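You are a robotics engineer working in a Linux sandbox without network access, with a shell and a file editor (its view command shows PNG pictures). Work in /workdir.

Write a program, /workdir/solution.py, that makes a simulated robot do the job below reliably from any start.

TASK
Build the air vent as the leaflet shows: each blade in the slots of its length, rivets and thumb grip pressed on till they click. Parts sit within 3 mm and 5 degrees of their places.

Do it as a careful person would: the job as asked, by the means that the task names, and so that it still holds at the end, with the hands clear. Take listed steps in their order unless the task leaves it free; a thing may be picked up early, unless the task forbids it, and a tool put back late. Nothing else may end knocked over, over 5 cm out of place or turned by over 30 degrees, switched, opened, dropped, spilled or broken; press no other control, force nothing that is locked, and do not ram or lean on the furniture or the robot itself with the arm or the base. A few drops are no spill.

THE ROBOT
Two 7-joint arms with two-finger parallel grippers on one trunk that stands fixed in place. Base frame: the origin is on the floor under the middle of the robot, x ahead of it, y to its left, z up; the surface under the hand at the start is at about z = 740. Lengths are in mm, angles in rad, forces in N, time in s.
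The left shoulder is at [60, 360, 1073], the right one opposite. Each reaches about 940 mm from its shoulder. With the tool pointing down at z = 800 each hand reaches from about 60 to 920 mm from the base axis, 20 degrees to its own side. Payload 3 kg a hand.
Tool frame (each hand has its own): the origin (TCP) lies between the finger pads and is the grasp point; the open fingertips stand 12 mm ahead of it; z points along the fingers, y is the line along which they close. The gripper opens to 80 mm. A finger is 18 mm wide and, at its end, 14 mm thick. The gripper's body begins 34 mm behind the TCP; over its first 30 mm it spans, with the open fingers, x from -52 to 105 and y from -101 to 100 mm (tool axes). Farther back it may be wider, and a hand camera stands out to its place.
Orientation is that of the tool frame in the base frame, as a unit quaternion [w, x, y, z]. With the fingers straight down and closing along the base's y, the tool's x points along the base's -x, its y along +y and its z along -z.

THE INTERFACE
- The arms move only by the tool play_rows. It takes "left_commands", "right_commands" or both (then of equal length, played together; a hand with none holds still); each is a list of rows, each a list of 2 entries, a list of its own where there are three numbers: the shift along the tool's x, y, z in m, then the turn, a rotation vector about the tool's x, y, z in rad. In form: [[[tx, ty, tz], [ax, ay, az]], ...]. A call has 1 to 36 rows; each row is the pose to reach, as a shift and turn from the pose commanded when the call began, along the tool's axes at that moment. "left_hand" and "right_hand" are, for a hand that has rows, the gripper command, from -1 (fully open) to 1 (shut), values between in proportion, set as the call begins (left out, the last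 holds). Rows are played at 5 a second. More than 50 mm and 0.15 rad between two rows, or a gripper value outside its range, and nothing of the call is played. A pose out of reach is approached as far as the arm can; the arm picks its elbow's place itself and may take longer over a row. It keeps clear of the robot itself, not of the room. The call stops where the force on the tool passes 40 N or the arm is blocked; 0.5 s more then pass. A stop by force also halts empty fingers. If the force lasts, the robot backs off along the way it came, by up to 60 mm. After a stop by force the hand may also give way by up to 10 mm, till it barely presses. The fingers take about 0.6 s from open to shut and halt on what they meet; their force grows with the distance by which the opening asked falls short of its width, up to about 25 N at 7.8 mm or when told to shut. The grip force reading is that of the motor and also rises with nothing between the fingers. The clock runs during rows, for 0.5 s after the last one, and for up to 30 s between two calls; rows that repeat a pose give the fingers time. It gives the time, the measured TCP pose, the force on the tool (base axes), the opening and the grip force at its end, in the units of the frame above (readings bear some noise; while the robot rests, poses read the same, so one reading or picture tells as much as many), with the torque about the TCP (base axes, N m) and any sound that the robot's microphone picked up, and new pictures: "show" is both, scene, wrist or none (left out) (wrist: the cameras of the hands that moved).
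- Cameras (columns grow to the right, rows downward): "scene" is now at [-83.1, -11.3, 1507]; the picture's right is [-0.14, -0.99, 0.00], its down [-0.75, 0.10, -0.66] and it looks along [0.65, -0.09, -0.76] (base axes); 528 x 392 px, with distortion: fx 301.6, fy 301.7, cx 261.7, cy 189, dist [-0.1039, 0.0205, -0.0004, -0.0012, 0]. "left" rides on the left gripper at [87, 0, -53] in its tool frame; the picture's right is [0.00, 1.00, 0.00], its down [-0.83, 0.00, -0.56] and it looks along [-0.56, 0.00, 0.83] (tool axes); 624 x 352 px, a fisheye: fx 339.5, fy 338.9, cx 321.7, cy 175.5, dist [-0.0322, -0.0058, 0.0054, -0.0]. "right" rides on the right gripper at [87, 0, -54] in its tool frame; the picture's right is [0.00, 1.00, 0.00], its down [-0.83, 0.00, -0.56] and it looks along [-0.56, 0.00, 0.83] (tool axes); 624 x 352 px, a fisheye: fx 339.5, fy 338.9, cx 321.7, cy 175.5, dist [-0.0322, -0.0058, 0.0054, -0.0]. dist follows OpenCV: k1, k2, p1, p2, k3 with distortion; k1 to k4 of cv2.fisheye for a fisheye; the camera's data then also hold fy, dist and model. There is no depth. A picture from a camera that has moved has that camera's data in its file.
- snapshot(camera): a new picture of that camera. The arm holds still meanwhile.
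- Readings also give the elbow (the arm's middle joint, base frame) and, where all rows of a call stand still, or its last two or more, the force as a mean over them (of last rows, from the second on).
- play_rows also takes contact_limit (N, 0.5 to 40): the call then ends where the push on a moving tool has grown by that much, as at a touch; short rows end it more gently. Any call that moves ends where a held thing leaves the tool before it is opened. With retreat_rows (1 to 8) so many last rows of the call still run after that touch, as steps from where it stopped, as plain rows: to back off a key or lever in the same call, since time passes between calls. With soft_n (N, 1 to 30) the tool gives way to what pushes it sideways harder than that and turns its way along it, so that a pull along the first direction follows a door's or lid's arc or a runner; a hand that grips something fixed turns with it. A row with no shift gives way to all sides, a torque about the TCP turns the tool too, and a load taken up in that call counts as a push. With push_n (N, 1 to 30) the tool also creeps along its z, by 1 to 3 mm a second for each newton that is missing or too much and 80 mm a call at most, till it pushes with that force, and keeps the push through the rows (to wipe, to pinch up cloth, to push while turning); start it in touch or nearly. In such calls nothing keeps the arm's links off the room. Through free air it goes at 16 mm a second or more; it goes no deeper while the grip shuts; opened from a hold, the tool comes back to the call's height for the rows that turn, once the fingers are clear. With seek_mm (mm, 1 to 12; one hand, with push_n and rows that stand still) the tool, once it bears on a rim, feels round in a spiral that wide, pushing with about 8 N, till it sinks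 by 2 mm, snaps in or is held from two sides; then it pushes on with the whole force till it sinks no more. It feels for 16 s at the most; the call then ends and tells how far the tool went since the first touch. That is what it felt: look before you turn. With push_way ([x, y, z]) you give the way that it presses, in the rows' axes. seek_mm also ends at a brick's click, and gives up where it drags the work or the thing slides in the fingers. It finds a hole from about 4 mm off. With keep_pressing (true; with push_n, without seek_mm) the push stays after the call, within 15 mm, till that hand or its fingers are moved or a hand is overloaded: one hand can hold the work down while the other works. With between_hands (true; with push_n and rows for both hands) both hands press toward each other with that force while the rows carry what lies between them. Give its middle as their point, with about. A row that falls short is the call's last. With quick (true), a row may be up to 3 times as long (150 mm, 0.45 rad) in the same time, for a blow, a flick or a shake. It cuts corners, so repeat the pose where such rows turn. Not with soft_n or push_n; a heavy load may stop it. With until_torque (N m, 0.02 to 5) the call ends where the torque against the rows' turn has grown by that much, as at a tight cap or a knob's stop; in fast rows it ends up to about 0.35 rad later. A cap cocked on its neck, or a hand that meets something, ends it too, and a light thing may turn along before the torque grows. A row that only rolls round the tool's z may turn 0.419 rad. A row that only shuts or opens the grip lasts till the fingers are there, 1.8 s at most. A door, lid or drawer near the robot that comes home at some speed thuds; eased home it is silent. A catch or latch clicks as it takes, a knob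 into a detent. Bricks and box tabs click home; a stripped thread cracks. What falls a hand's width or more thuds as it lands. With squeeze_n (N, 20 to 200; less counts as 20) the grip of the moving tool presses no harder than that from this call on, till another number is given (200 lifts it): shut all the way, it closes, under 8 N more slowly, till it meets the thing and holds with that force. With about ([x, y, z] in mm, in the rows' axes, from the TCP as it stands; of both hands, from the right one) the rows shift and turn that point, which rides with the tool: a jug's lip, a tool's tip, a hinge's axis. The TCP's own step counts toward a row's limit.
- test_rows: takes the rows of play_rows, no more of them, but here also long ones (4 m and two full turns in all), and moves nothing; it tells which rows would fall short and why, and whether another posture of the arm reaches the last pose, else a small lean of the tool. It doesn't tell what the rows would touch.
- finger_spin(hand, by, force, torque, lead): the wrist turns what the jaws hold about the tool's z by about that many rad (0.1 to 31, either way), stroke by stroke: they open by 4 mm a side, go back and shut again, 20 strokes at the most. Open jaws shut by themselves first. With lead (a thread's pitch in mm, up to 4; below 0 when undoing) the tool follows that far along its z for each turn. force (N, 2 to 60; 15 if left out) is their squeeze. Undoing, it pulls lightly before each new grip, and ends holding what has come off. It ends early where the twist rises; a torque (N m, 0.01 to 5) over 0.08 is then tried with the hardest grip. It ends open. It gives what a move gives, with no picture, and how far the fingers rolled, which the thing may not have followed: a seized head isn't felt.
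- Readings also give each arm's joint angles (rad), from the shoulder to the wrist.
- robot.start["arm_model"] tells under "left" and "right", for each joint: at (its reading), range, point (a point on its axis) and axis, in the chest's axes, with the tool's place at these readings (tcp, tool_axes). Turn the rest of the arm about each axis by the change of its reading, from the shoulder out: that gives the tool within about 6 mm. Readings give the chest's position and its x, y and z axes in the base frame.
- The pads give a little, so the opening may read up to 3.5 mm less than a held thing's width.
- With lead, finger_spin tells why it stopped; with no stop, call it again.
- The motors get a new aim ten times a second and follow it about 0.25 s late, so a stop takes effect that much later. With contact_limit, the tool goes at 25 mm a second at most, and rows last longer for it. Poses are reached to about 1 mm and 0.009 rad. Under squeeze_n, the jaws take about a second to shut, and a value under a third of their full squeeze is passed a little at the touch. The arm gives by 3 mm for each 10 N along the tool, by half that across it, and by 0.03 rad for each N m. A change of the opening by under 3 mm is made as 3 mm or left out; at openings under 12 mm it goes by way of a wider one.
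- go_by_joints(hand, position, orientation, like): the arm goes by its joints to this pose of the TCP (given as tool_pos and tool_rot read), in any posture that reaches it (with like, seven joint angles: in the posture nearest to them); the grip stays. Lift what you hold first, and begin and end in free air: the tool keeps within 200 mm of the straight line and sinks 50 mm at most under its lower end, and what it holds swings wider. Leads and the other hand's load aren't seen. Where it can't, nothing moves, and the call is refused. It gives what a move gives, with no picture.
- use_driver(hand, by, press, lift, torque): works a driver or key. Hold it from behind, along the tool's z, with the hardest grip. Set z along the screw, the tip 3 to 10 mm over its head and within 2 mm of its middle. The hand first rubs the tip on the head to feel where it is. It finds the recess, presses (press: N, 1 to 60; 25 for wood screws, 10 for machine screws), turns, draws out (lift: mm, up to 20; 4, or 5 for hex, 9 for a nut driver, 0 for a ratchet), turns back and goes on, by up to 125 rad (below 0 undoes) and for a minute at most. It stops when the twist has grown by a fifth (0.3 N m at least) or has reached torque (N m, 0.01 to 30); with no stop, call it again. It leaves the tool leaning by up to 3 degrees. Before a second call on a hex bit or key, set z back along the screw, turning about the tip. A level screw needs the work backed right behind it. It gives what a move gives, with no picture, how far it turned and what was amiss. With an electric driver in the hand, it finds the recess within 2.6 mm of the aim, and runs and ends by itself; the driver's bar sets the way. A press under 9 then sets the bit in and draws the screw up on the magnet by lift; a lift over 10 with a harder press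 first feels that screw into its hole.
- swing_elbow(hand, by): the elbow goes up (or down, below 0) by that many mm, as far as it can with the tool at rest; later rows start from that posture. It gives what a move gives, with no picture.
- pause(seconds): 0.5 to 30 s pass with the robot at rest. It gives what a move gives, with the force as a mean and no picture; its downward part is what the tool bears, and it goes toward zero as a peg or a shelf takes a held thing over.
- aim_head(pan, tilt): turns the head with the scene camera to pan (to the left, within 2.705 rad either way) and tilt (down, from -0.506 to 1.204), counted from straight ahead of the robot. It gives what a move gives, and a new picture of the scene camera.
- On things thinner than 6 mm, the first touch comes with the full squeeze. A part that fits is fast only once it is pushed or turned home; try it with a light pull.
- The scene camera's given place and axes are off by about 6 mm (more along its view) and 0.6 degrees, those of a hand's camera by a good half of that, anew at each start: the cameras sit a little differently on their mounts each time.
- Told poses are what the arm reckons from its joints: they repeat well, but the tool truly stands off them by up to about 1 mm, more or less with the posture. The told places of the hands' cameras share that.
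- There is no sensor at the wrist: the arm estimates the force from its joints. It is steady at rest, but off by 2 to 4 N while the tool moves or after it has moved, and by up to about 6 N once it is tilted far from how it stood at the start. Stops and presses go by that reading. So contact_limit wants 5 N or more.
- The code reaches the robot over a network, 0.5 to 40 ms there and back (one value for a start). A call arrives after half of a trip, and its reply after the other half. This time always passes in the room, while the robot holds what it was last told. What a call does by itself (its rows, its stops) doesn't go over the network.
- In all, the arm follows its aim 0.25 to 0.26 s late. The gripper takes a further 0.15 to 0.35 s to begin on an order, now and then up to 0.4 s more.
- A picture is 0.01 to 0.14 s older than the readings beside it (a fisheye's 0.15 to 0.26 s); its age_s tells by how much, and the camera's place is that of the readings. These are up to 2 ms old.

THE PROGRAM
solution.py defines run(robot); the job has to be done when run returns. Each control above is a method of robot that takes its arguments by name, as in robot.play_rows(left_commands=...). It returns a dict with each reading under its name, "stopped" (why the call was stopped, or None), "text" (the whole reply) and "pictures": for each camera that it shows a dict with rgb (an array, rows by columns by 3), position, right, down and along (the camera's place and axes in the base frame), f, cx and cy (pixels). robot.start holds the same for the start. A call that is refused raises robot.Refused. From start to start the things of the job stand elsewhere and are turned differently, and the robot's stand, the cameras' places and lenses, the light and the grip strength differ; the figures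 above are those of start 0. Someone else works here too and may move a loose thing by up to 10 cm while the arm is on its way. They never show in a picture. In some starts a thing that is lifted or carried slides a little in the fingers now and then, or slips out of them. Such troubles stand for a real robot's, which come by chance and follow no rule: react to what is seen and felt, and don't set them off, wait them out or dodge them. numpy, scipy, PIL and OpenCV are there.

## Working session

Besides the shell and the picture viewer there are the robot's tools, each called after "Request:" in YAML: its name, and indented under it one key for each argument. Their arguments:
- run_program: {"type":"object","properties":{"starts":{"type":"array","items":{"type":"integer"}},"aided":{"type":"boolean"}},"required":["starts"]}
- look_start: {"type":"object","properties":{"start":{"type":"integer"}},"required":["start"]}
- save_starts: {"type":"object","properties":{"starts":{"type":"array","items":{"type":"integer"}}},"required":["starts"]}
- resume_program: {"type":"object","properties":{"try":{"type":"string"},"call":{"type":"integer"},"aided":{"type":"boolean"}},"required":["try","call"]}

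Start 0 reads:
time_s: 0.0
left_tool_pos: [539.7, 133.4, 1042.5]
left_tool_rot: [0.0, -0.001, 1.0, 0.0]
left_ft_force: [0.0, 0.0, 0.0]
left_torque: [0.0, 0.0, 0.0]
left_width: 80.0
left_gripper_force: 0.1
left_joint angles: [0.351, -0.023, 0.091, 2.171, 0.002, 0.991, 0.442]
left_elbow: [128.1, 327.2, 1390.9]
right_tool_pos: [497.4, -315.3, 1028.2]
right_tool_rot: [0.0, 0.0, 1.0, 0.0]
right_ft_force: [0.0, 0.0, 0.0]
right_torque: [0.0, 0.0, 0.0]
right_width: 80.0
right_gripper_force: 0.0
right_joint angles: [0.017, -0.271, 0.084, 2.484, 0.028, 0.929, 0.082]
right_elbow: [55.1, -353.1, 1398.9]
chest position: [0.0, 0.2, 1073.1]
chest axes: [[1.0, -0.0002, 0.0], [0.0002, 1.0, 0.0], [0.0, 0.0, 1.0]]
head pan, tilt: [-0.14, 0.857]
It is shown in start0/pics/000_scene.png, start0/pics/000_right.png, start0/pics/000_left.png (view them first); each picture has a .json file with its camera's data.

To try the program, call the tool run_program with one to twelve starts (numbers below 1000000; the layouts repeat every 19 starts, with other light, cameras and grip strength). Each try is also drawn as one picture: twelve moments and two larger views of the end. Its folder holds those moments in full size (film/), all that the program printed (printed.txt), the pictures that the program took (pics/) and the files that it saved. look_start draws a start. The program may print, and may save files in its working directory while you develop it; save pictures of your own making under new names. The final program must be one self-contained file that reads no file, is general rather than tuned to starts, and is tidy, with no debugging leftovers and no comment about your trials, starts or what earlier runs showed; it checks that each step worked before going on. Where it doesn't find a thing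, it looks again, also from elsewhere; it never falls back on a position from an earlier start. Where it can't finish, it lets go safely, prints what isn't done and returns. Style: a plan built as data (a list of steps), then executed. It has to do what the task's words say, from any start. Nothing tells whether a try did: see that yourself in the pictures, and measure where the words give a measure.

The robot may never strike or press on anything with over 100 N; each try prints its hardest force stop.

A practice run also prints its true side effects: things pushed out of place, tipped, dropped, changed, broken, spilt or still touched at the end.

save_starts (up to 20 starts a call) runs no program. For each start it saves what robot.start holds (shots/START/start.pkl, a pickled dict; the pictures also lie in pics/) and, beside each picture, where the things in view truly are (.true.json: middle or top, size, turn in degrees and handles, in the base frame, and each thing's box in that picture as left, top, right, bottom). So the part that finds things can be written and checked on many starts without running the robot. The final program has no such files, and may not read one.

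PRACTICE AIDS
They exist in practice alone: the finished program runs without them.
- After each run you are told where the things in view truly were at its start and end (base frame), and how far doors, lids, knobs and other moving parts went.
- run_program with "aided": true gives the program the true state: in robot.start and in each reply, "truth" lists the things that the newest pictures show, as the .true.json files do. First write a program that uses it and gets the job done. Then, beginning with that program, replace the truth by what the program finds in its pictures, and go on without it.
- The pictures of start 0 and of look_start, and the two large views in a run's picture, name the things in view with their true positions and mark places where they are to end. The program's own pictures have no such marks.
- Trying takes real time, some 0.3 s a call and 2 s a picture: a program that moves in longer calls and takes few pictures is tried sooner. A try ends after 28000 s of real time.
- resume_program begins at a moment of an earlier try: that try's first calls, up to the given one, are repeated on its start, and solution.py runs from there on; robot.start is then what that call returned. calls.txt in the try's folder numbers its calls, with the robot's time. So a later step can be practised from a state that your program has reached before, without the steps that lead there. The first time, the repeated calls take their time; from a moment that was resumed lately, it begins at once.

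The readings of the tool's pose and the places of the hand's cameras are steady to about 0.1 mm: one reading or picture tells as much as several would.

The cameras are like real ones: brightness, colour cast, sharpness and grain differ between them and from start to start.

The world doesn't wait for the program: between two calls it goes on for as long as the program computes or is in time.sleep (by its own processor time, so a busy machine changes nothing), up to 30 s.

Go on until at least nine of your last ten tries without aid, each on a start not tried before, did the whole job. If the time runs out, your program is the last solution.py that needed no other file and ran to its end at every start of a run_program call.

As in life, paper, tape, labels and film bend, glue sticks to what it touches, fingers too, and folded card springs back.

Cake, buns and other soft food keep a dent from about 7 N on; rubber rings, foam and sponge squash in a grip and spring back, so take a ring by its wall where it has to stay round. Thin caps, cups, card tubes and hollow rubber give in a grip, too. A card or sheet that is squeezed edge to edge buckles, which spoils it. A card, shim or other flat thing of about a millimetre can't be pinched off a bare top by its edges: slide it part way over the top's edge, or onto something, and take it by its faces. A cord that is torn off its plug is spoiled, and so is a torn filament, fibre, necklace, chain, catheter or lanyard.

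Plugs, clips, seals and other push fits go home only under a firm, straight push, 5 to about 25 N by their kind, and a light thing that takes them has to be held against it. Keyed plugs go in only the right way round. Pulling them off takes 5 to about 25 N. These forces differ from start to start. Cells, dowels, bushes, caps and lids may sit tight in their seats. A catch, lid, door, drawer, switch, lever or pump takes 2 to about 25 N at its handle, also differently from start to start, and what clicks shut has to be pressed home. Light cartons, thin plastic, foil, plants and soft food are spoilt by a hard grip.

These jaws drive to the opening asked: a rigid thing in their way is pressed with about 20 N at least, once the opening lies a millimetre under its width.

```bash
cd /workdir; ls -laR . | head -50; cat start0/pics/*.json; nproc; free -g; python3 -c "import sys,numpy,scipy,cv2,PIL;print(sys.version,numpy.__version__,scipy.__version__,cv2.__version__,PIL.__version__)"
```

```text
.:
total 16
drwxr-xr-x  4 agent agent 4096 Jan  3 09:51 .
drwxr-xr-x 22 root  root  4096 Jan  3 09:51 ..
drwxr-xr-x  2 agent agent 4096 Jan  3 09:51 pics
drwxr-xr-x  3 agent agent 4096 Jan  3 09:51 start0

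./pics:
total 8
drwxr-xr-x 2 agent agent 4096 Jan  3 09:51 .
drwxr-xr-x 4 agent agent 4096 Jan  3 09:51 ..

./start0:
total 12
drwxr-xr-x 3 agent agent 4096 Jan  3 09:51 .
drwxr-xr-x 4 agent agent 4096 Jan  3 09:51 ..
drwxr-xr-x 2 agent agent 4096 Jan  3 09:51 pics

./start0/pics:
total 956
drwxr-xr-x 2 agent agent   4096 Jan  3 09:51 .
drwxr-xr-x 3 agent agent   4096 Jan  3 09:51 ..
-rw-r--r-- 1 agent agent    269 Jan  1  1970 000_left.json
-rw-r--r-- 1 agent agent 302799 Jan  1  1970 000_left.png
-rw-r--r-- 1 agent agent    271 Jan  1  1970 000_right.json
-rw-r--r-- 1 agent agent 342203 Jan  1  1970 000_right.png
-rw-r--r-- 1 agent agent    277 Jan  1  1970 000_scene.json
-rw-r--r-- 1 agent agent 310036 Jan  1  1970 000_scene.png
{"position": [453.8, 132.9, 1095.4], "right": [-0.0031, 1.0, -0.0007], "down": [0.8259, 0.0029, 0.5638], "along": [0.5638, 0.0012, -0.8259], "f": 339.5, "cx": 321.7, "cy": 175.5, "fy": 338.9, "dist": [-0.0322, -0.0058, 0.0054, -0.0], "model": "fisheye", "age_s": 0.165}{"position": [410.5, -315.7, 1082.0], "right": [-0.0014, 1.0, -0.0013], "down": [0.8267, 0.0019, 0.5626], "along": [0.5626, -0.0003, -0.8267], "f": 339.5, "cx": 321.7, "cy": 175.5, "fy": 338.9, "dist": [-0.0322, -0.0058, 0.0054, -0.0], "model": "fisheye", "age_s": 0.204}{"position": [-83.1, -11.3, 1507.0], "right": [-0.1386, -0.9903, 0.0], "down": [-0.7483, 0.1047, -0.6551], "along": [0.6488, -0.0908, -0.7556], "f": 301.6, "cx": 261.7, "cy": 189.0, "fy": 301.7, "dist": [-0.1039, 0.0205, -0.0004, -0.0012, 0], "model": "radial", "age_s": 0.026}2
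               total        used        free      shared  buff/cache   available
Mem:               3           0           3           0           0           3
Swap:              0           0           0
3.13.15 (main, Aug  5 2026, 12:25:43) [GCC 15.3.0] 2.3.5 1.16.1 4.12.0 12.3.0
```

View /workdir/start0/pics/000_scene.png

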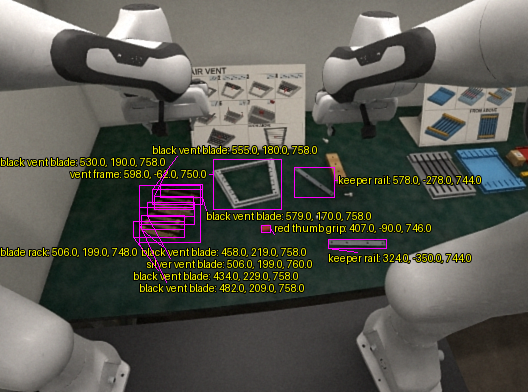

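View /workdir/start0/pics/000_right.png

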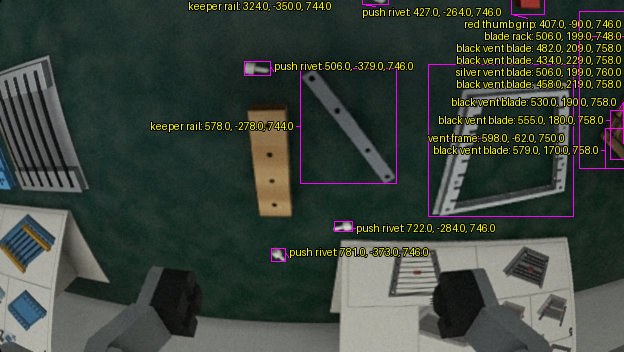

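View /workdir/start0/pics/000_left.png

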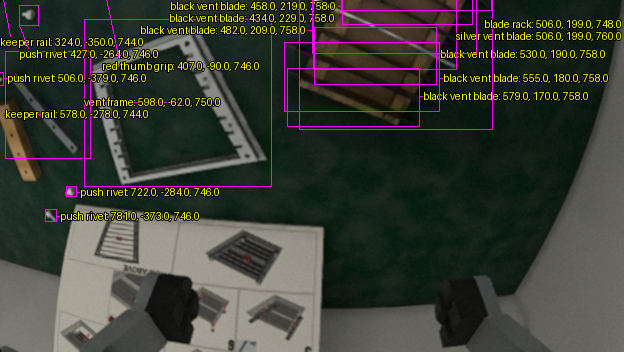

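Request:
save_starts:
  starts: [0,1,2,3,4,5,6,7,8,9,10,11,12,13,14,15,16,17,18]

```text
shots/0: start.pkl, pics/000_scene.true.json, pics/000_right.true.json, pics/000_left.true.json
shots/1: start.pkl, pics/000_scene.true.json, pics/000_right.true.json, pics/000_left.true.json
shots/2: start.pkl, pics/000_scene.true.json, pics/000_right.true.json, pics/000_left.true.json
shots/3: start.pkl, pics/000_scene.true.json, pics/000_right.true.json, pics/000_left.true.json
shots/4: start.pkl, pics/000_scene.true.json, pics/000_right.true.json, pics/000_left.true.json
shots/5: start.pkl, pics/000_scene.true.json, pics/000_right.true.json, pics/000_left.true.json
shots/6: start.pkl, pics/000_scene.true.json, pics/000_right.true.json, pics/000_left.true.json
shots/7: start.pkl, pics/000_scene.true.json, pics/000_right.true.json, pics/000_left.true.json
shots/8: start.pkl, pics/000_scene.true.json, pics/000_right.true.json, pics/000_left.true.json
shots/9: start.pkl, pics/000_scene.true.json, pics/000_right.true.json, pics/000_left.true.json
shots/10: start.pkl, pics/000_scene.true.json, pics/000_right.true.json, pics/000_left.true.json
shots/11: start.pkl, pics/000_scene.true.json, pics/000_right.true.json, pics/000_left.true.json
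shots/12: start.pkl, pics/000_scene.true.json, pics/000_right.true.json, pics/000_left.true.json
shots/13: start.pkl, pics/000_scene.true.json, pics/000_right.true.json, pics/000_left.true.json
shots/14: start.pkl, pics/000_scene.true.json, pics/000_right.true.json, pics/000_left.true.json
shots/15: start.pkl, pics/000_scene.true.json, pics/000_right.true.json, pics/000_left.true.json
shots/16: start.pkl, pics/000_scene.true.json, pics/000_right.true.json, pics/000_left.true.json
shots/17: start.pkl, pics/000_scene.true.json, pics/000_right.true.json, pics/000_left.true.json
shots/18: start.pkl, pics/000_scene.true.json, pics/000_right.true.json, pics/000_left.true.json
```

Request:
look_start:
  start: 1

```text
time_s: 0.0
left_tool_pos: [609.4, 264.8, 998.5]
left_tool_rot: [0.0, 0.0, 1.0, 0.0]
left_ft_force: [0.0, 0.0, 0.0]
left_torque: [0.0, 0.0, 0.0]
left_width: 80.0
left_gripper_force: 0.0
left_joint angles: [0.112, 0.11, 0.061, 2.128, -0.009, 0.904, 0.178]
left_elbow: [175.0, 341.9, 1378.1]
right_tool_pos: [607.8, -296.9, 996.5]
right_tool_rot: [0.0, 0.0, 1.0, 0.0]
right_ft_force: [0.0, 0.0, 0.0]
right_torque: [0.0, 0.0, 0.0]
right_width: 80.0
right_gripper_force: 0.1
right_joint angles: [0.084, 0.096, 0.031, 2.15, -0.003, 0.894, 0.119]
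right_elbow: [171.9, -347.9, 1380.1]
chest position: [-0.1, -0.0, 1073.1]
chest axes: [[1.0, -0.0002, 0.0], [0.0002, 1.0, 0.0], [0.0, 0.0, 1.0]]
head pan, tilt: [0.056, 0.894]
pictures: runs/002_start1/pics/000_scene.png, runs/002_start1/pics/000_right.png, runs/002_start1/pics/000_left.png
```

```bash
cd /workdir; ls shots/0 shots/0/pics runs/*; cat shots/0/pics/000_scene.true.json; echo; python3 -c "
import pickle
s=pickle.load(open('shots/0/start.pkl','rb'))
for k,v in s.items():
    if k=='pictures':
        for c,p in v.items(): print(c,{a:(b if a!='rgb' else b.shape) for a,b in p.items()})
    else: print(k,repr(v))
"
```

```text
runs/002_start1:
pics

shots/0:
pics
start.pkl

shots/0/pics:
000_left.json
000_left.png
000_left.true.json
000_right.json
000_right.png
000_right.true.json
000_scene.json
000_scene.png
000_scene.true.json
{"time_s": 0.0, "things": [{"name": "vent frame", "centre": [598.0, -62.0, 750.0], "size": [228.0, 178.0, 20.0], "yaw": -80.0, "tilt": 0, "foot_top_z": [740.0, 760.0], "box": [213, 159, 281, 209]}, {"name": "black vent blade", "centre": [530.0, 190.0, 758.0], "size": [137.0, 4.0, 20.0], "yaw": -112.0, "tilt": 0, "foot_top_z": [748.0, 768.0], "box": [154, 196, 193, 209]}, {"name": "black vent blade", "centre": [458.0, 219.0, 758.0], "size": [145.0, 4.0, 20.0], "yaw": -112.0, "tilt": 0, "foot_top_z": [748.0, 768.0], "box": [141, 215, 184, 229]}, {"name": "black vent blade", "centre": [579.0, 170.0, 758.0], "size": [153.0, 4.0, 20.0], "yaw": -112.0, "tilt": 0, "foot_top_z": [748.0, 768.0], "box": [160, 184, 202, 197]}, {"name": "silver vent blade", "centre": [506.0, 199.0, 760.0], "size": [161.0, 4.0, 23.0], "yaw": -112.0, "tilt": 0, "foot_top_z": [748.0, 771.0], "box": [147, 202, 194, 216]}, {"name": "black vent blade", "centre": [434.0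, 229.0, 758.0], "size": [169.0, 4.0, 20.0], "yaw": -112.0, "tilt": 0, "foot_top_z": [748.0, 768.0], "box": [133, 221, 184, 237]}, {"name": "black vent blade", "centre": [555.0, 180.0, 758.0], "size": [177.0, 4.0, 20.0], "yaw": -112.0, "tilt": 0, "foot_top_z": [748.0, 768.0], "box": [152, 189, 202, 204]}, {"name": "black vent blade", "centre": [482.0, 209.0, 758.0], "size": [185.0, 4.0, 20.0], "yaw": -112.0, "tilt": 0, "foot_top_z": [748.0, 768.0], "box": [139, 207, 194, 224]}, {"name": "keeper rail", "centre": [324.0, -350.0, 744.0], "size": [16.0, 166.0, 9.0], "yaw": 171.0, "tilt": 0, "foot_top_z": [740.0, 749.0], "box": [328, 239, 386, 248]}, {"name": "keeper rail", "centre": [578.0, -278.0, 744.0], "size": [16.0, 166.0, 9.0], "yaw": 126.0, "tilt": 0, "foot_top_z": [740.0, 749.0], "box": [294, 167, 334, 197]}, {"name": "push rivet", "centre": [781.0, -373.0, 746.0], "size": [13.0, 13.0, 24.0], "yaw": 31.0, "tilt": 90, "foot_top_z": [740.0, 753.0]}, {"name": "push rivet", "centre": [506.0, -379.0, 746.0], "size": [13.0, 13.0, 24.0], "yaw": 79.0, "tilt": 90, "foot_top_z": [740.0, 753.0]}, {"name": "push rivet", "centre": [722.0, -284.0, 746.0], "size": [13.0, 13.0, 24.0], "yaw": -70.0, "tilt": 90, "foot_top_z": [740.0, 753.0]}, {"name": "push rivet", "centre": [427.0, -264.0, 746.0], "size": [13.0, 13.0, 24.0], "yaw": -108.0, "tilt": 90, "foot_top_z": [740.0, 753.0]}, {"name": "red thumb grip", "centre": [407.0, -90.0, 746.0], "size": [26.0, 13.0, 16.0], "yaw": 100.0, "tilt": 90, "foot_top_z": [740.0, 753.0], "box": [261, 225, 270, 232]}, {"name": "blade rack", "centre": [506.0, 199.0, 748.0], "size": [120.0, 186.0, 16.0], "yaw": -112.0, "tilt": 0, "foot_top_z": [740.0, 756.0], "box": [139, 185, 200, 242]}]}
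stopped None
text 'time_s: 0.0\nleft_tool_pos: [539.7, 133.4, 1042.5]\nleft_tool_rot: [0.0, -0.001, 1.0, 0.0]\nleft_ft_force: [0.0, 0.0, 0.0]\nleft_torque: [0.0, 0.0, 0.0]\nleft_width: 80.0\nleft_gripper_force: 0.1\nleft_joint angles: [0.351, -0.023, 0.091, 2.171, 0.002, 0.991, 0.442]\nleft_elbow: [128.1, 327.2, 1390.9]\nright_tool_pos: [497.4, -315.3, 1028.2]\nright_tool_rot: [0.0, 0.0, 1.0, 0.0]\nright_ft_force: [0.0, 0.0, 0.0]\nright_torque: [0.0, 0.0, 0.0]\nright_width: 80.0\nright_gripper_force: 0.0\nright_joint angles: [0.017, -0.271, 0.084, 2.484, 0.028, 0.929, 0.082]\nright_elbow: [55.1, -353.1, 1398.9]\nchest position: [0.0, 0.2, 1073.1]\nchest axes: [[1.0, -0.0002, 0.0], [0.0002, 1.0, 0.0], [0.0, 0.0, 1.0]]\nhead pan, tilt: [-0.14, 0.857]'
time_s 0.0
left_tool_pos [539.7, 133.4, 1042.5]
left_tool_rot [0.0, -0.001, 1.0, 0.0]
left_ft_force [0.0, 0.0, 0.0]
left_torque [0.0, 0.0, 0.0]
left_width 80.0
left_gripper_force 0.1
left_joint angles [0.351, -0.023, 0.091, 2.171, 0.002, 0.991, 0.442]
left_elbow [128.1, 327.2, 1390.9]
right_tool_pos [497.4, -315.3, 1028.2]
right_tool_rot [0.0, 0.0, 1.0, 0.0]
right_ft_force [0.0, 0.0, 0.0]
right_torque [0.0, 0.0, 0.0]
right_width 80.0
right_gripper_force 0.0
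right_joint angles [0.017, -0.271, 0.084, 2.484, 0.028, 0.929, 0.082]
right_elbow [55.1, -353.1, 1398.9]
chest position [0.0, 0.2, 1073.1]
chest axes [[1.0, -0.0002, 0.0], [0.0002, 1.0, 0.0], [0.0, 0.0, 1.0]]
head pan, tilt [-0.14, 0.857]
scene {'position': array([ -83.1,  -11.3, 1507. ]), 'right': array([-0.1386, -0.9903,  0.    ]), 'down': array([-0.7483,  0.1047, -0.6551]), 'along': array([ 0.6488, -0.0908, -0.7556]), 'f': 301.6, 'cx': 261.7, 'cy': 189.0, 'fy': 301.7, 'dist': array([-0.1039,  0.0205, -0.0004, -0.0012,  0.    ]), 'model': 'radial', 'age_s': 0.026, 'rgb': (392, 528, 3)}
right {'position': array([ 410.5, -315.7, 1082. ]), 'right': array([-0.0014,  1.    , -0.0013]), 'down': array([0.8267, 0.0019, 0.5626]), 'along': array([ 5.626e-01, -3.000e-04, -8.267e-01]), 'f': 339.5, 'cx': 321.7, 'cy': 175.5, 'fy': 338.9, 'dist': array([-0.0322, -0.0058,  0.0054, -0.    ]), 'model': 'fisheye', 'age_s': 0.204, 'rgb': (352, 624, 3)}
left {'position': array([ 453.8,  132.9, 1095.4]), 'right': array([-3.1e-03,  1.0e+00, -7.0e-04]), 'down': array([0.8259, 0.0029, 0.5638]), 'along': array([ 0.5638,  0.0012, -0.8259]), 'f': 339.5, 'cx': 321.7, 'cy': 175.5, 'fy': 338.9, 'dist': array([-0.0322, -0.0058,  0.0054, -0.    ]), 'model': 'fisheye', 'age_s': 0.165, 'rgb': (352, 624, 3)}
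arm_model {'left': {'at': [0.35046, -0.02182, 0.09023, 2.17206, 0.00227, 0.99047, 0.44104], 'range': [[-2.86234, 2.86234], [-1.72788, 1.72788], [-2.86234, 2.86234], [0.10472, 3.03687], [-2.86234, 2.86234], [-0.57596, 3.12414], [-3.64774, 2.07694]], 'point': [[60.0, 360.0, 0.0], [60.0, 360.0, 0.0], [53.5, 362.4, 315.9], [128.1, 327.2, 317.7], [459.7, 171.1, 176.5], [459.7, 171.1, 176.5], [539.4, 133.6, 69.6]], 'axis': [[0.0, 0.0, -1.0], [0.3433, 0.9392, 0.0], [0.0205, -0.0075, -0.9998], [0.4265, 0.9045, 0.002], [-0.7573, 0.3559, 0.5476], [0.4254, 0.905, 0.0], [-0.0007, 0.0003, 1.0]], 'slides': [False, False, False, False, False, False, False], 'tcp': [539.5, 133.6, -30.4], 'tool_axes': [[-1.0, -0.0017, -0.0007], [-0.0017, 1.0, -0.0003], [0.0007, -0.0003, -1.0]]}, 'right': {'at': [0.01728, -0.2707, 0.08343, 2.4843, 0.02705, 0.92799, 0.08133], 'range': [[-2.86234, 2.86234], [-1.72788, 1.72788], [-2.86234, 2.86234], [0.10472, 3.03687], [-2.86234, 2.86234], [-0.57596, 3.12414], [-3.64774, 2.07694]], 'point': [[60.0, -360.0, 0.0], [60.0, -360.0, 0.0], [-24.5, -361.5, 304.5], [54.6, -353.2, 326.5], [409.9, -322.1, 162.1], [409.9, -322.1, 162.1], [497.6, -315.0, 55.0]], 'axis': [[0.0, 0.0, 1.0], [-0.0173, 0.9999, 0.0], [-0.2674, -0.0046, 0.9636], [-0.0975, 0.995, -0.0223], [0.7974, 0.0647, -0.6], [-0.0813, 0.9967, -0.0006], [-0.0005, -0.0007, -1.0]], 'slides': [False, False, False, False, False, False, False], 'tcp': [497.5, -315.1, -45.0], 'tool_axes': [[-1.0, -0.0001, 0.0005], [-0.0001, 1.0, -0.0007], [-0.0005, -0.0007, -1.0]]}}
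```

View /workdir/runs/002_start1/pics/000_scene.png

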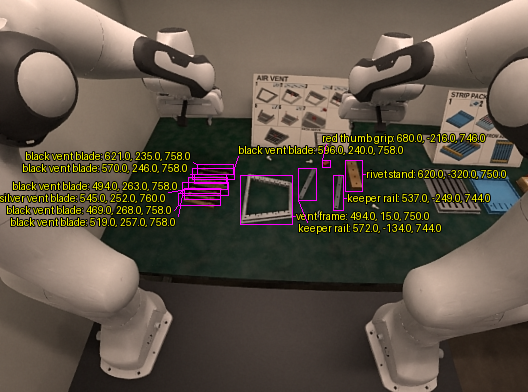

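```bash
cd /workdir; cat > dump.py <<'E'
import json,sys,pickle
for s in range(19):
    T={}
    for c in ['scene','left','right']:
        for t in json.load(open(f'shots/{s}/pics/000_{c}.true.json'))['things']:
            T[(t['name'],tuple(t['centre']))]=t
    st=pickle.load(open(f'shots/{s}/start.pkl','rb'))
    print('==',s,st['left_tool_pos'],st['right_tool_pos'],st['chest position'],st['head pan, tilt'])
    bl=[]
    for k,t in sorted(T.items()):
        if 'vent blade' in t['name']:
            bl.append((t['name'][0],t['size'][0],t['centre'][:2]));continue
        extra={a:b for a,b in t.items() if a not in('name','centre','size','yaw','tilt','box','foot_top_z')}
        print('  ',t['name'],[int(x) for x in t['centre']],[int(x) for x in t['size']],t['yaw'],t['tilt'],extra or '')
    print('   ',[(a,int(b)) for a,b,c in bl])
E
python3 dump.py
python3 -c "
from PIL import Image
im=Image.new('RGB',(528*3,392*3))
for i in range(9):
    im.paste(Image.open(f'shots/{i}/pics/000_scene.png'),(528*(i%3),392*(i//3)))
im.save('pics/sheet.png')
"
```

```text
== 0 [539.7, 133.4, 1042.5] [497.4, -315.3, 1028.2] [0.0, 0.2, 1073.1] [-0.14, 0.857]
   blade rack [506, 199, 748] [120, 186, 16] -112.0 0 
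   keeper rail [324, -350, 744] [16, 166, 9] 171.0 0 
   keeper rail [578, -278, 744] [16, 166, 9] 126.0 0 
   push rivet [427, -264, 746] [13, 13, 24] -108.0 90 
   push rivet [506, -379, 746] [13, 13, 24] 79.0 90 
   push rivet [722, -284, 746] [13, 13, 24] -70.0 90 
   push rivet [781, -373, 746] [13, 13, 24] 31.0 90 
   red thumb grip [407, -90, 746] [26, 13, 16] 100.0 90 
   vent frame [598, -62, 750] [228, 178, 20] -80.0 0 
    [('b', 169), ('b', 145), ('b', 185), ('b', 137), ('b', 177), ('b', 153), ('s', 161)]
== 1 [609.4, 264.8, 998.5] [607.8, -296.9, 996.5] [-0.1, -0.0, 1073.1] [0.056, 0.894]
   keeper rail [537, -249, 744] [16, 166, 9] -104.0 0 
   keeper rail [572, -134, 744] [16, 166, 9] -113.0 0 
   push rivet [431, -164, 746] [13, 13, 24] -22.0 90 
   push rivet [468, -376, 746] [13, 13, 24] -122.0 90 
   push rivet [689, -147, 746] [13, 13, 24] 100.0 90 
   push rivet [699, 17, 746] [13, 13, 24] -139.0 90 
   red thumb grip [680, -216, 746] [26, 13, 16] -60.0 90 
   rivet stand [620, -320, 750] [40, 144, 20] -90.0 0 
   vent frame [494, 15, 750] [228, 178, 20] -1.0 0 
    [('b', 169), ('b', 145), ('b', 185), ('b', 137), ('b', 177), ('b', 153), ('s', 161)]
== 2 [531.4, 202.7, 1026.2] [443.0, -262.8, 1081.2] [-0.0, 0.0, 1072.9] [-0.082, 0.976]
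   blade rack [630, 215, 748] [120, 186, 16] -89.0 0 
   keeper rail [562, -283, 744] [16, 166, 9] -176.0 0 
   keeper rail [629, -477, 744] [16, 166, 9] 132.0 0 
   push rivet [392, -261, 746] [13, 13, 24] 39.0 90 
   push rivet [559, -73, 746] [13, 13, 24] 66.0 90 
   push rivet [695, -233, 746] [13, 13, 24] 98.0 90 
   push rivet [934, -408, 746] [13, 13, 24] 74.0 90 
   red thumb grip [693, -289, 746] [26, 13, 16] 40.0 90 
   vent frame [690, -69, 750] [228, 178, 20] -90.0 0 
    [('b', 169), ('b', 145), ('b', 185), ('b', 137), ('b', 177), ('b', 153), ('s', 161)]
== 3 [445.1, 284.3, 1053.4] [649.4, -136.2, 986.9] [0.0, 0.1, 1072.9] [0.119, 1.07]
   keeper rail [340, -249, 744] [16, 166, 9] -95.0 0 
   keeper rail [526, -108, 744] [16, 166, 9] 79.0 0 
   push rivet [417, -161, 746] [13, 13, 24] 38.0 90 
   push rivet [623, 34, 746] [13, 13, 24] -157.0 90 
   push rivet [671, -160, 746] [13, 13, 24] 18.0 90 
   push rivet [790, -227, 746] [13, 13, 24] 80.0 90 
   red thumb grip [571, -177, 746] [26, 13, 16] -45.0 90 
   rivet stand [620, -270, 750] [40, 144, 20] -90.0 0 
   vent frame [418, 68, 750] [228, 178, 20] -5.0 0 
    [('b', 169), ('b', 145), ('b', 185), ('b', 137), ('b', 177), ('b', 153), ('s', 161)]
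== 4 [520.9, 336.7, 1003.7] [588.8, -158.0, 1059.5] [-0.1, -0.1, 1073.1] [0.162, 0.939]
   blade rack [559, 382, 748] [120, 186, 16] -102.0 0 
   keeper rail [344, -100, 744] [16, 166, 9] -26.0 0 
   keeper rail [577, -102, 744] [16, 166, 9] -47.0 0 
   push rivet [519, -210, 746] [13, 13, 24] -71.0 90 
   push rivet [635, -293, 746] [13, 13, 24] -127.0 90 
   push rivet [676, -82, 746] [13, 13, 24] 162.0 90 
   push rivet [780, -238, 746] [13, 13, 24] -111.0 90 
   red thumb grip [458, -73, 746] [26, 13, 16] 143.0 90 
   vent frame [577, 116, 750] [228, 178, 20] 142.0 0 
    [('b', 169), ('b', 145), ('b', 185), ('b', 137), ('b', 177), ('b', 153), ('s', 161)]
== 5 [594.5, 307.7, 1060.2] [518.5, -128.7, 980.1] [-0.1, -0.1, 1072.9] [0.035, 0.906]
   keeper rail [372, -48, 744] [16, 166, 9] -114.0 0 
   keeper rail [561, -166, 744] [16, 166, 9] 81.0 0 
   push rivet [416, -227, 746] [13, 13, 24] -86.0 90 
   push rivet [639, -232, 746] [13, 13, 24] 169.0 90 
   push rivet [707, 35, 746] [13, 13, 24] 151.0 90 
   push rivet [748, -237, 746] [13, 13, 24] 44.0 90 
   red thumb grip [469, -237, 746] [26, 13, 16] 8.0 90 
   rivet stand [620, -270, 750] [40, 144, 20] -90.0 0 
   vent frame [580, 20, 750] [228, 178, 20] -90.0 0 
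    [('b', 169), ('b', 145), ('b', 185), ('b', 137), ('b', 177), ('b', 153), ('s', 161)]
== 6 [615.6, 291.9, 985.9] [587.4, -231.8, 1010.9] [-0.0, -0.1, 1072.9] [-0.099, 0.852]
   blade rack [599, 209, 748] [120, 186, 16] -106.0 0 
   keeper rail [502, -254, 744] [16, 166, 9] -82.0 0 
   keeper rail [798, -328, 744] [16, 166, 9] 8.0 0 
   push rivet [400, -181, 746] [13, 13, 24] -154.0 90 
   push rivet [445, -414, 746] [13, 13, 24] -54.0 90 
   push rivet [671, -214, 746] [13, 13, 24] -170.0 90 
   push rivet [686, -140, 746] [13, 13, 24] 63.0 90 
   red thumb grip [331, -255, 746] [26, 13, 16] 168.0 90 
   vent frame [529, -41, 750] [228, 178, 20] 2.0 0 
    [('b', 169), ('b', 145), ('b', 185), ('b', 137), ('b', 177), ('b', 153), ('s', 161)]
== 7 [537.3, 130.7, 1005.7] [554.8, -250.0, 981.3] [0.0, 0.0, 1072.9] [-0.113, 0.895]
   keeper rail [328, -338, 744] [16, 166, 9] 46.0 0 
   keeper rail [379, -172, 744] [16, 166, 9] -88.0 0 
   push rivet [504, -189, 746] [13, 13, 24] -8.0 90 
   push rivet [515, -242, 746] [13, 13, 24] -65.0 90 
   push rivet [636, -109, 746] [13, 13, 24] 124.0 90 
   push rivet [769, -337, 746] [13, 13, 24] 11.0 90 
   red thumb grip [610, -476, 746] [26, 13, 16] -127.0 90 
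   rivet stand [620, -370, 750] [40, 144, 20] -90.0 0 
   vent frame [461, -16, 750] [228, 178, 20] 169.0 0 
    [('b', 169), ('b', 145), ('b', 185), ('b', 137), ('b', 177), ('b', 153), ('s', 161)]
== 8 [638.5, 225.0, 1024.8] [513.5, -235.0, 1035.6] [0.0, -0.1, 1073.0] [-0.065, 0.918]
   blade rack [643, 229, 748] [120, 186, 16] -91.0 0 
   keeper rail [360, -257, 744] [16, 166, 9] -61.0 0 
   keeper rail [435, -100, 744] [16, 166, 9] 145.0 0 
   push rivet [629, -261, 746] [13, 13, 24] 163.0 90 
   push rivet [671, -439, 746] [13, 13, 24] -166.0 90 
   push rivet [698, -398, 746] [13, 13, 24] 27.0 90 
   push rivet [764, -361, 746] [13, 13, 24] -145.0 90 
   red thumb grip [529, -378, 746] [26, 13, 16] 75.0 90 
   vent frame [605, -52, 750] [228, 178, 20] -96.0 0 
    [('b', 169), ('b', 145), ('b', 185), ('b', 137), ('b', 177), ('b', 153), ('s', 161)]
== 9 [630.8, 297.4, 990.1] [491.7, -268.6, 1029.2] [-0.1, -0.1, 1072.9] [0.0, 0.831]
   blade rack [599, 250, 748] [120, 186, 16] -110.0 0 
   keeper rail [439, -221, 744] [16, 166, 9] 44.0 0 
   keeper rail [717, -202, 744] [16, 166, 9] -64.0 0 
   push rivet [688, -399, 746] [13, 13, 24] 19.0 90 
   push rivet [697, -278, 746] [13, 13, 24] 47.0 90 
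   push rivet [743, -55, 746] [13, 13, 24] 50.0 90 
   push rivet [851, -242, 746] [13, 13, 24] 103.0 90 
   red thumb grip [917, -227, 746] [26, 13, 16] 45.0 90 
   vent frame [570, -4, 750] [228, 178, 20] 152.0 0 
    [('b', 169), ('b', 145), ('b', 185), ('b', 137), ('b', 177), ('b', 153), ('s', 161)]
== 10 [666.2, 135.2, 1021.3] [592.6, -265.0, 1053.8] [-0.1, -0.2, 1073.0] [-0.089, 0.864]
   blade rack [556, 190, 748] [120, 186, 16] -60.0 0 
   keeper rail [543, -478, 744] [16, 166, 9] 35.0 0 
   keeper rail [628, -224, 744] [16, 166, 9] -86.0 0 
   push rivet [406, -164, 746] [13, 13, 24] 84.0 90 
   push rivet [466, -154, 746] [13, 13, 24] -55.0 90 
   push rivet [489, -319, 746] [13, 13, 24] -128.0 90 
   push rivet [764, -226, 746] [13, 13, 24] -98.0 90 
   red thumb grip [625, -305, 746] [26, 13, 16] 95.0 90 
   vent frame [616, -72, 750] [228, 178, 20] -96.0 0 
    [('b', 169), ('b', 145), ('b', 185), ('b', 137), ('b', 177), ('b', 153), ('s', 161)]
== 11 [639.3, 278.6, 1048.9] [570.2, -185.2, 1057.1] [0.1, -0.1, 1072.8] [-0.024, 0.876]
   blade rack [486, 268, 748] [120, 186, 16] -91.0 0 
   keeper rail [391, -276, 744] [16, 166, 9] 14.0 0 
   keeper rail [646, -169, 744] [16, 166, 9] -95.0 0 
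   push rivet [482, -387, 746] [13, 13, 24] 5.0 90 
   push rivet [659, -354, 746] [13, 13, 24] 131.0 90 
   push rivet [706, 30, 746] [13, 13, 24] -122.0 90 
   push rivet [742, -309, 746] [13, 13, 24] 45.0 90 
   red thumb grip [700, -25, 746] [26, 13, 16] -171.0 90 
   vent frame [520, 33, 750] [228, 178, 20] 174.0 0 
    [('b', 169), ('b', 145), ('b', 185), ('b', 137), ('b', 177), ('b', 153), ('s', 161)]
== 12 [483.8, 328.9, 1004.4] [614.8, -185.4, 995.6] [-0.1, 0.0, 1072.9] [0.19, 0.848]
   keeper rail [602, -98, 744] [16, 166, 9] -77.0 0 
   keeper rail [727, -11, 744] [16, 166, 9] -177.0 0 
   push rivet [519, -266, 746] [13, 13, 24] 113.0 90 
   push rivet [555, -220, 746] [13, 13, 24] 178.0 90 
   push rivet [765, -143, 746] [13, 13, 24] -94.0 90 
   push rivet [781, -385, 746] [13, 13, 24] 154.0 90 
   red thumb grip [727, -169, 746] [26, 13, 16] 135.0 90 
   rivet stand [670, -270, 750] [40, 144, 20] -90.0 0 
   vent frame [563, 69, 750] [228, 178, 20] 4.0 0 
    [('b', 169), ('b', 145), ('b', 185), ('b', 137), ('b', 177), ('b', 153), ('s', 161)]
== 13 [619.7, 149.3, 983.0] [549.9, -334.3, 983.9] [-0.0, 0.1, 1073.0] [-0.105, 0.89]
   keeper rail [406, -323, 744] [16, 166, 9] 124.0 0 
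   keeper rail [660, -247, 744] [16, 166, 9] -108.0 0 
   push rivet [467, -239, 746] [13, 13, 24] -74.0 90 
   push rivet [630, -489, 746] [13, 13, 24] -86.0 90 
   push rivet [713, -123, 746] [13, 13, 24] 134.0 90 
   push rivet [723, -330, 746] [13, 13, 24] 19.0 90 
   red thumb grip [565, -475, 746] [26, 13, 16] 55.0 90 
   rivet stand [620, -370, 750] [40, 144, 20] -90.0 0 
   vent frame [551, -84, 750] [228, 178, 20] 176.0 0 
    [('b', 169), ('b', 145), ('b', 185), ('b', 137), ('b', 177), ('b', 153), ('s', 161)]
== 14 [509.4, 154.3, 1032.1] [553.2, -313.5, 1010.7] [0.1, 0.0, 1073.1] [-0.103, 0.791]
   keeper rail [616, -163, 744] [16, 166, 9] -94.0 0 
   keeper rail [841, -389, 744] [16, 166, 9] 77.0 0 
   push rivet [528, -274, 746] [13, 13, 24] -120.0 90 
   push rivet [622, -254, 746] [13, 13, 24] 94.0 90 
   push rivet [627, -382, 746] [13, 13, 24] 46.0 90 
   push rivet [694, -267, 746] [13, 13, 24] 32.0 90 
   red thumb grip [739, -172, 746] [26, 13, 16] -83.0 90 
   rivet stand [720, -320, 750] [40, 144, 20] -90.0 0 
   vent frame [638, -21, 750] [228, 178, 20] 6.0 0 
    [('b', 169), ('b', 145), ('b', 185), ('b', 137), ('b', 177), ('b', 153), ('s', 161)]
== 15 [467.3, 330.4, 1034.7] [569.1, -194.7, 989.5] [0.1, -0.0, 1073.0] [0.052, 0.916]
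   keeper rail [374, -107, 744] [16, 166, 9] 88.0 0 
   keeper rail [700, 23, 744] [16, 166, 9] 33.0 0 
   push rivet [583, -130, 746] [13, 13, 24] 125.0 90 
   push rivet [588, -204, 746] [13, 13, 24] 145.0 90 
   push rivet [653, -336, 746] [13, 13, 24] -143.0 90 
   push rivet [659, -202, 746] [13, 13, 24] -1.0 90 
   red thumb grip [516, -130, 746] [26, 13, 16] 7.0 90 
   rivet stand [670, -270, 750] [40, 144, 20] -90.0 0 
   vent frame [497, 53, 750] [228, 178, 20] 162.0 0 
    [('b', 169), ('b', 145), ('b', 185), ('b', 137), ('b', 177), ('b', 153), ('s', 161)]
== 16 [644.0, 223.6, 1081.2] [556.8, -254.5, 1032.9] [-0.1, 0.1, 1073.0] [-0.131, 0.838]
   keeper rail [522, -458, 744] [16, 166, 9] 177.0 0 
   keeper rail [551, -191, 744] [16, 166, 9] -85.0 0 
   push rivet [443, 35, 746] [13, 13, 24] -76.0 90 
   push rivet [471, -285, 746] [13, 13, 24] -174.0 90 
   push rivet [772, -367, 746] [13, 13, 24] -146.0 90 
   push rivet [864, -198, 746] [13, 13, 24] -91.0 90 
   red thumb grip [350, -193, 746] [26, 13, 16] 175.0 90 
   rivet stand [620, -320, 750] [40, 144, 20] -90.0 0 
   vent frame [595, -29, 750] [228, 178, 20] 77.0 0 
    [('b', 169), ('b', 145), ('b', 185), ('b', 137), ('b', 177), ('b', 153), ('s', 161)]
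== 17 [473.6, 212.0, 1048.4] [607.3, -320.2, 1071.7] [0.0, -0.0, 1073.0] [-0.005, 0.883]
   blade rack [474, 168, 748] [120, 186, 16] -83.0 0 
   keeper rail [422, -40, 744] [16, 166, 9] 2.0 0 
   keeper rail [580, -250, 744] [16, 166, 9] -90.0 0 
   push rivet [446, -263, 746] [13, 13, 24] -160.0 90 
   push rivet [700, -44, 746] [13, 13, 24] 164.0 90 
   push rivet [701, -256, 746] [13, 13, 24] 179.0 90 
   push rivet [761, -328, 746] [13, 13, 24] 132.0 90 
   red thumb grip [450, -323, 746] [26, 13, 16] 4.0 90 
   vent frame [556, -95, 750] [228, 178, 20] 90.0 0 
    [('b', 169), ('b', 145), ('b', 185), ('b', 137), ('b', 177), ('b', 153), ('s', 161)]
== 18 [482.6, 278.8, 1039.0] [645.4, -134.9, 1030.1] [0.2, 0.1, 1073.2] [-0.026, 0.939]
   keeper rail [313, -229, 744] [16, 166, 9] 130.0 0 
   keeper rail [794, -263, 744] [16, 166, 9] -74.0 0 
   push rivet [497, -212, 746] [13, 13, 24] 83.0 90 
   push rivet [568, -343, 746] [13, 13, 24] 180.0 90 
   push rivet [695, -8, 746] [13, 13, 24] -105.0 90 
   push rivet [704, 40, 746] [13, 13, 24] 52.0 90 
   red thumb grip [479, -301, 746] [26, 13, 16] -46.0 90 
   rivet stand [620, -220, 750] [40, 144, 20] -90.0 0 
   vent frame [518, 10, 750] [228, 178, 20] 138.0 0 
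    [('b', 169), ('b', 145), ('b', 185), ('b', 137), ('b', 177), ('b', 153), ('s', 161)]
```

View /workdir/pics/sheet.png

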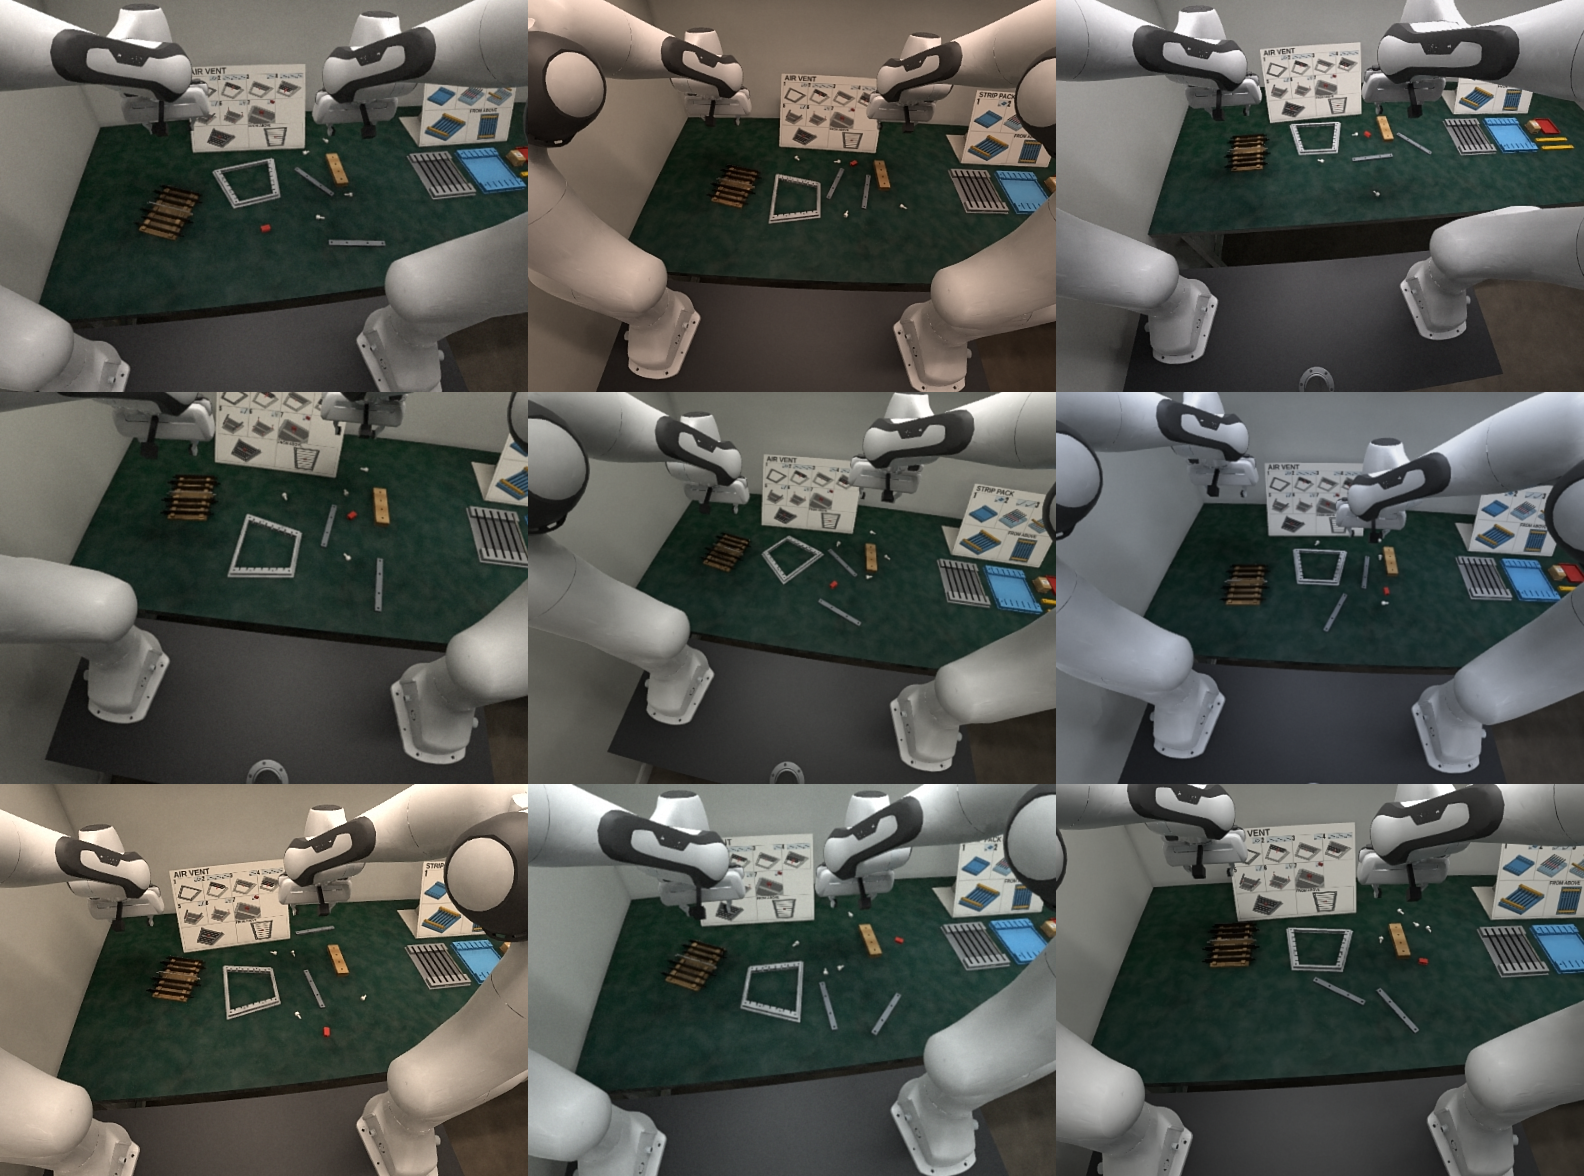

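```bash
mkdir -p /workdir/dev; cd /workdir; cat > dev/base.py <<'E'
import numpy as np, cv2, time, os, sys, pickle
from scipy.spatial.transform import Rotation as Rot

def quat_R(q): return Rot.from_quat([q[1],q[2],q[3],q[0]]).as_matrix()
def R_quat(R):
    x,y,z,w=Rot.from_matrix(R).as_quat(); return [float(w),float(x),float(y),float(z)]
def rot(axis,a): return Rot.from_rotvec(np.array(axis,float)*a).as_matrix()
X,Y,Z=np.eye(3)
DOWN=np.diag([-1.,1.,-1.])
def down(yaw,pitch=0.):
    return rot(Z,yaw)@rot(Y,-pitch)@DOWN
CAM_P=np.array([87.,0,-53.5]); CAM_A=np.array([-0.563,0,0.8264])
class Bot:
    def __init__(s,robot):
        s.robot=robot; s.r=robot.start
    def pose(s,h): return np.array(s.r[h+'_tool_pos']),quat_R(s.r[h+'_tool_rot'])
    def move(s,h,p,R,grip=None,step=45.,astep=0.13,hold=0,**kw):
        p0,R0=s.pose(h)
        d=R0.T@(np.array(p,float)-p0); w=Rot.from_matrix(R0.T@R).as_rotvec()
        n=max(1,int(np.ceil(max(np.linalg.norm(d)/step,np.linalg.norm(w)/astep))))
        rows=[[(d*(i+1)/n/1000).tolist(),(w*(i+1)/n).tolist()] for i in range(n)]
        rows+=[rows[-1]]*hold
        a={h+'_commands':rows}
        if grip is not None: a[h+'_hand']=grip
        s.r=s.robot.play_rows(**a,**kw)
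        p1,R1=s.pose(h)
        print(h,'->',np.round(p,1),'err',np.round(p1-p,2),np.round(Rot.from_matrix(R1@R.T).as_rotvec(),4),'stop',s.r['stopped'],'F',s.r[h+'_ft_force'],'w',s.r[h+'_width'],'t',s.r['time_s'])
        return s.r
    def look(s,h,target,dist,R):
        cam=np.array(target,float)-dist*(R@CAM_A)
        s.move(h,cam-R@CAM_P,R,hold=1)
        r=s.robot.snapshot(camera=h)
        return r
E
cat dev/base.py > solution.py; cat >> solution.py <<'E'
def run(robot):
    print(os.getcwd(), os.listdir('.'), os.path.exists('/workdir/dev'))
    b=Bot(robot)
    print(robot.start.keys())
    b.move('right',[450,-400,1050],down(0))
    r=b.look('left',[860,20,860],330,down(0,0.5))
    print(r.keys()); print(r['text'])
    for y in (110,20,-70):
        for z in (900,820):
            b.look('left',[860,y,z],230,down(0,0.5))
    b.look('left',[598,-62,750],250,down(0,-0.3))
    b.look('left',[598,-62,750],170,down(0,0))
    b.look('left',[506,199,750],220,down(0,-0.3))
    b.look('left',[506,199,750],160,down(0,0))
E
```

```text
(no output)
```

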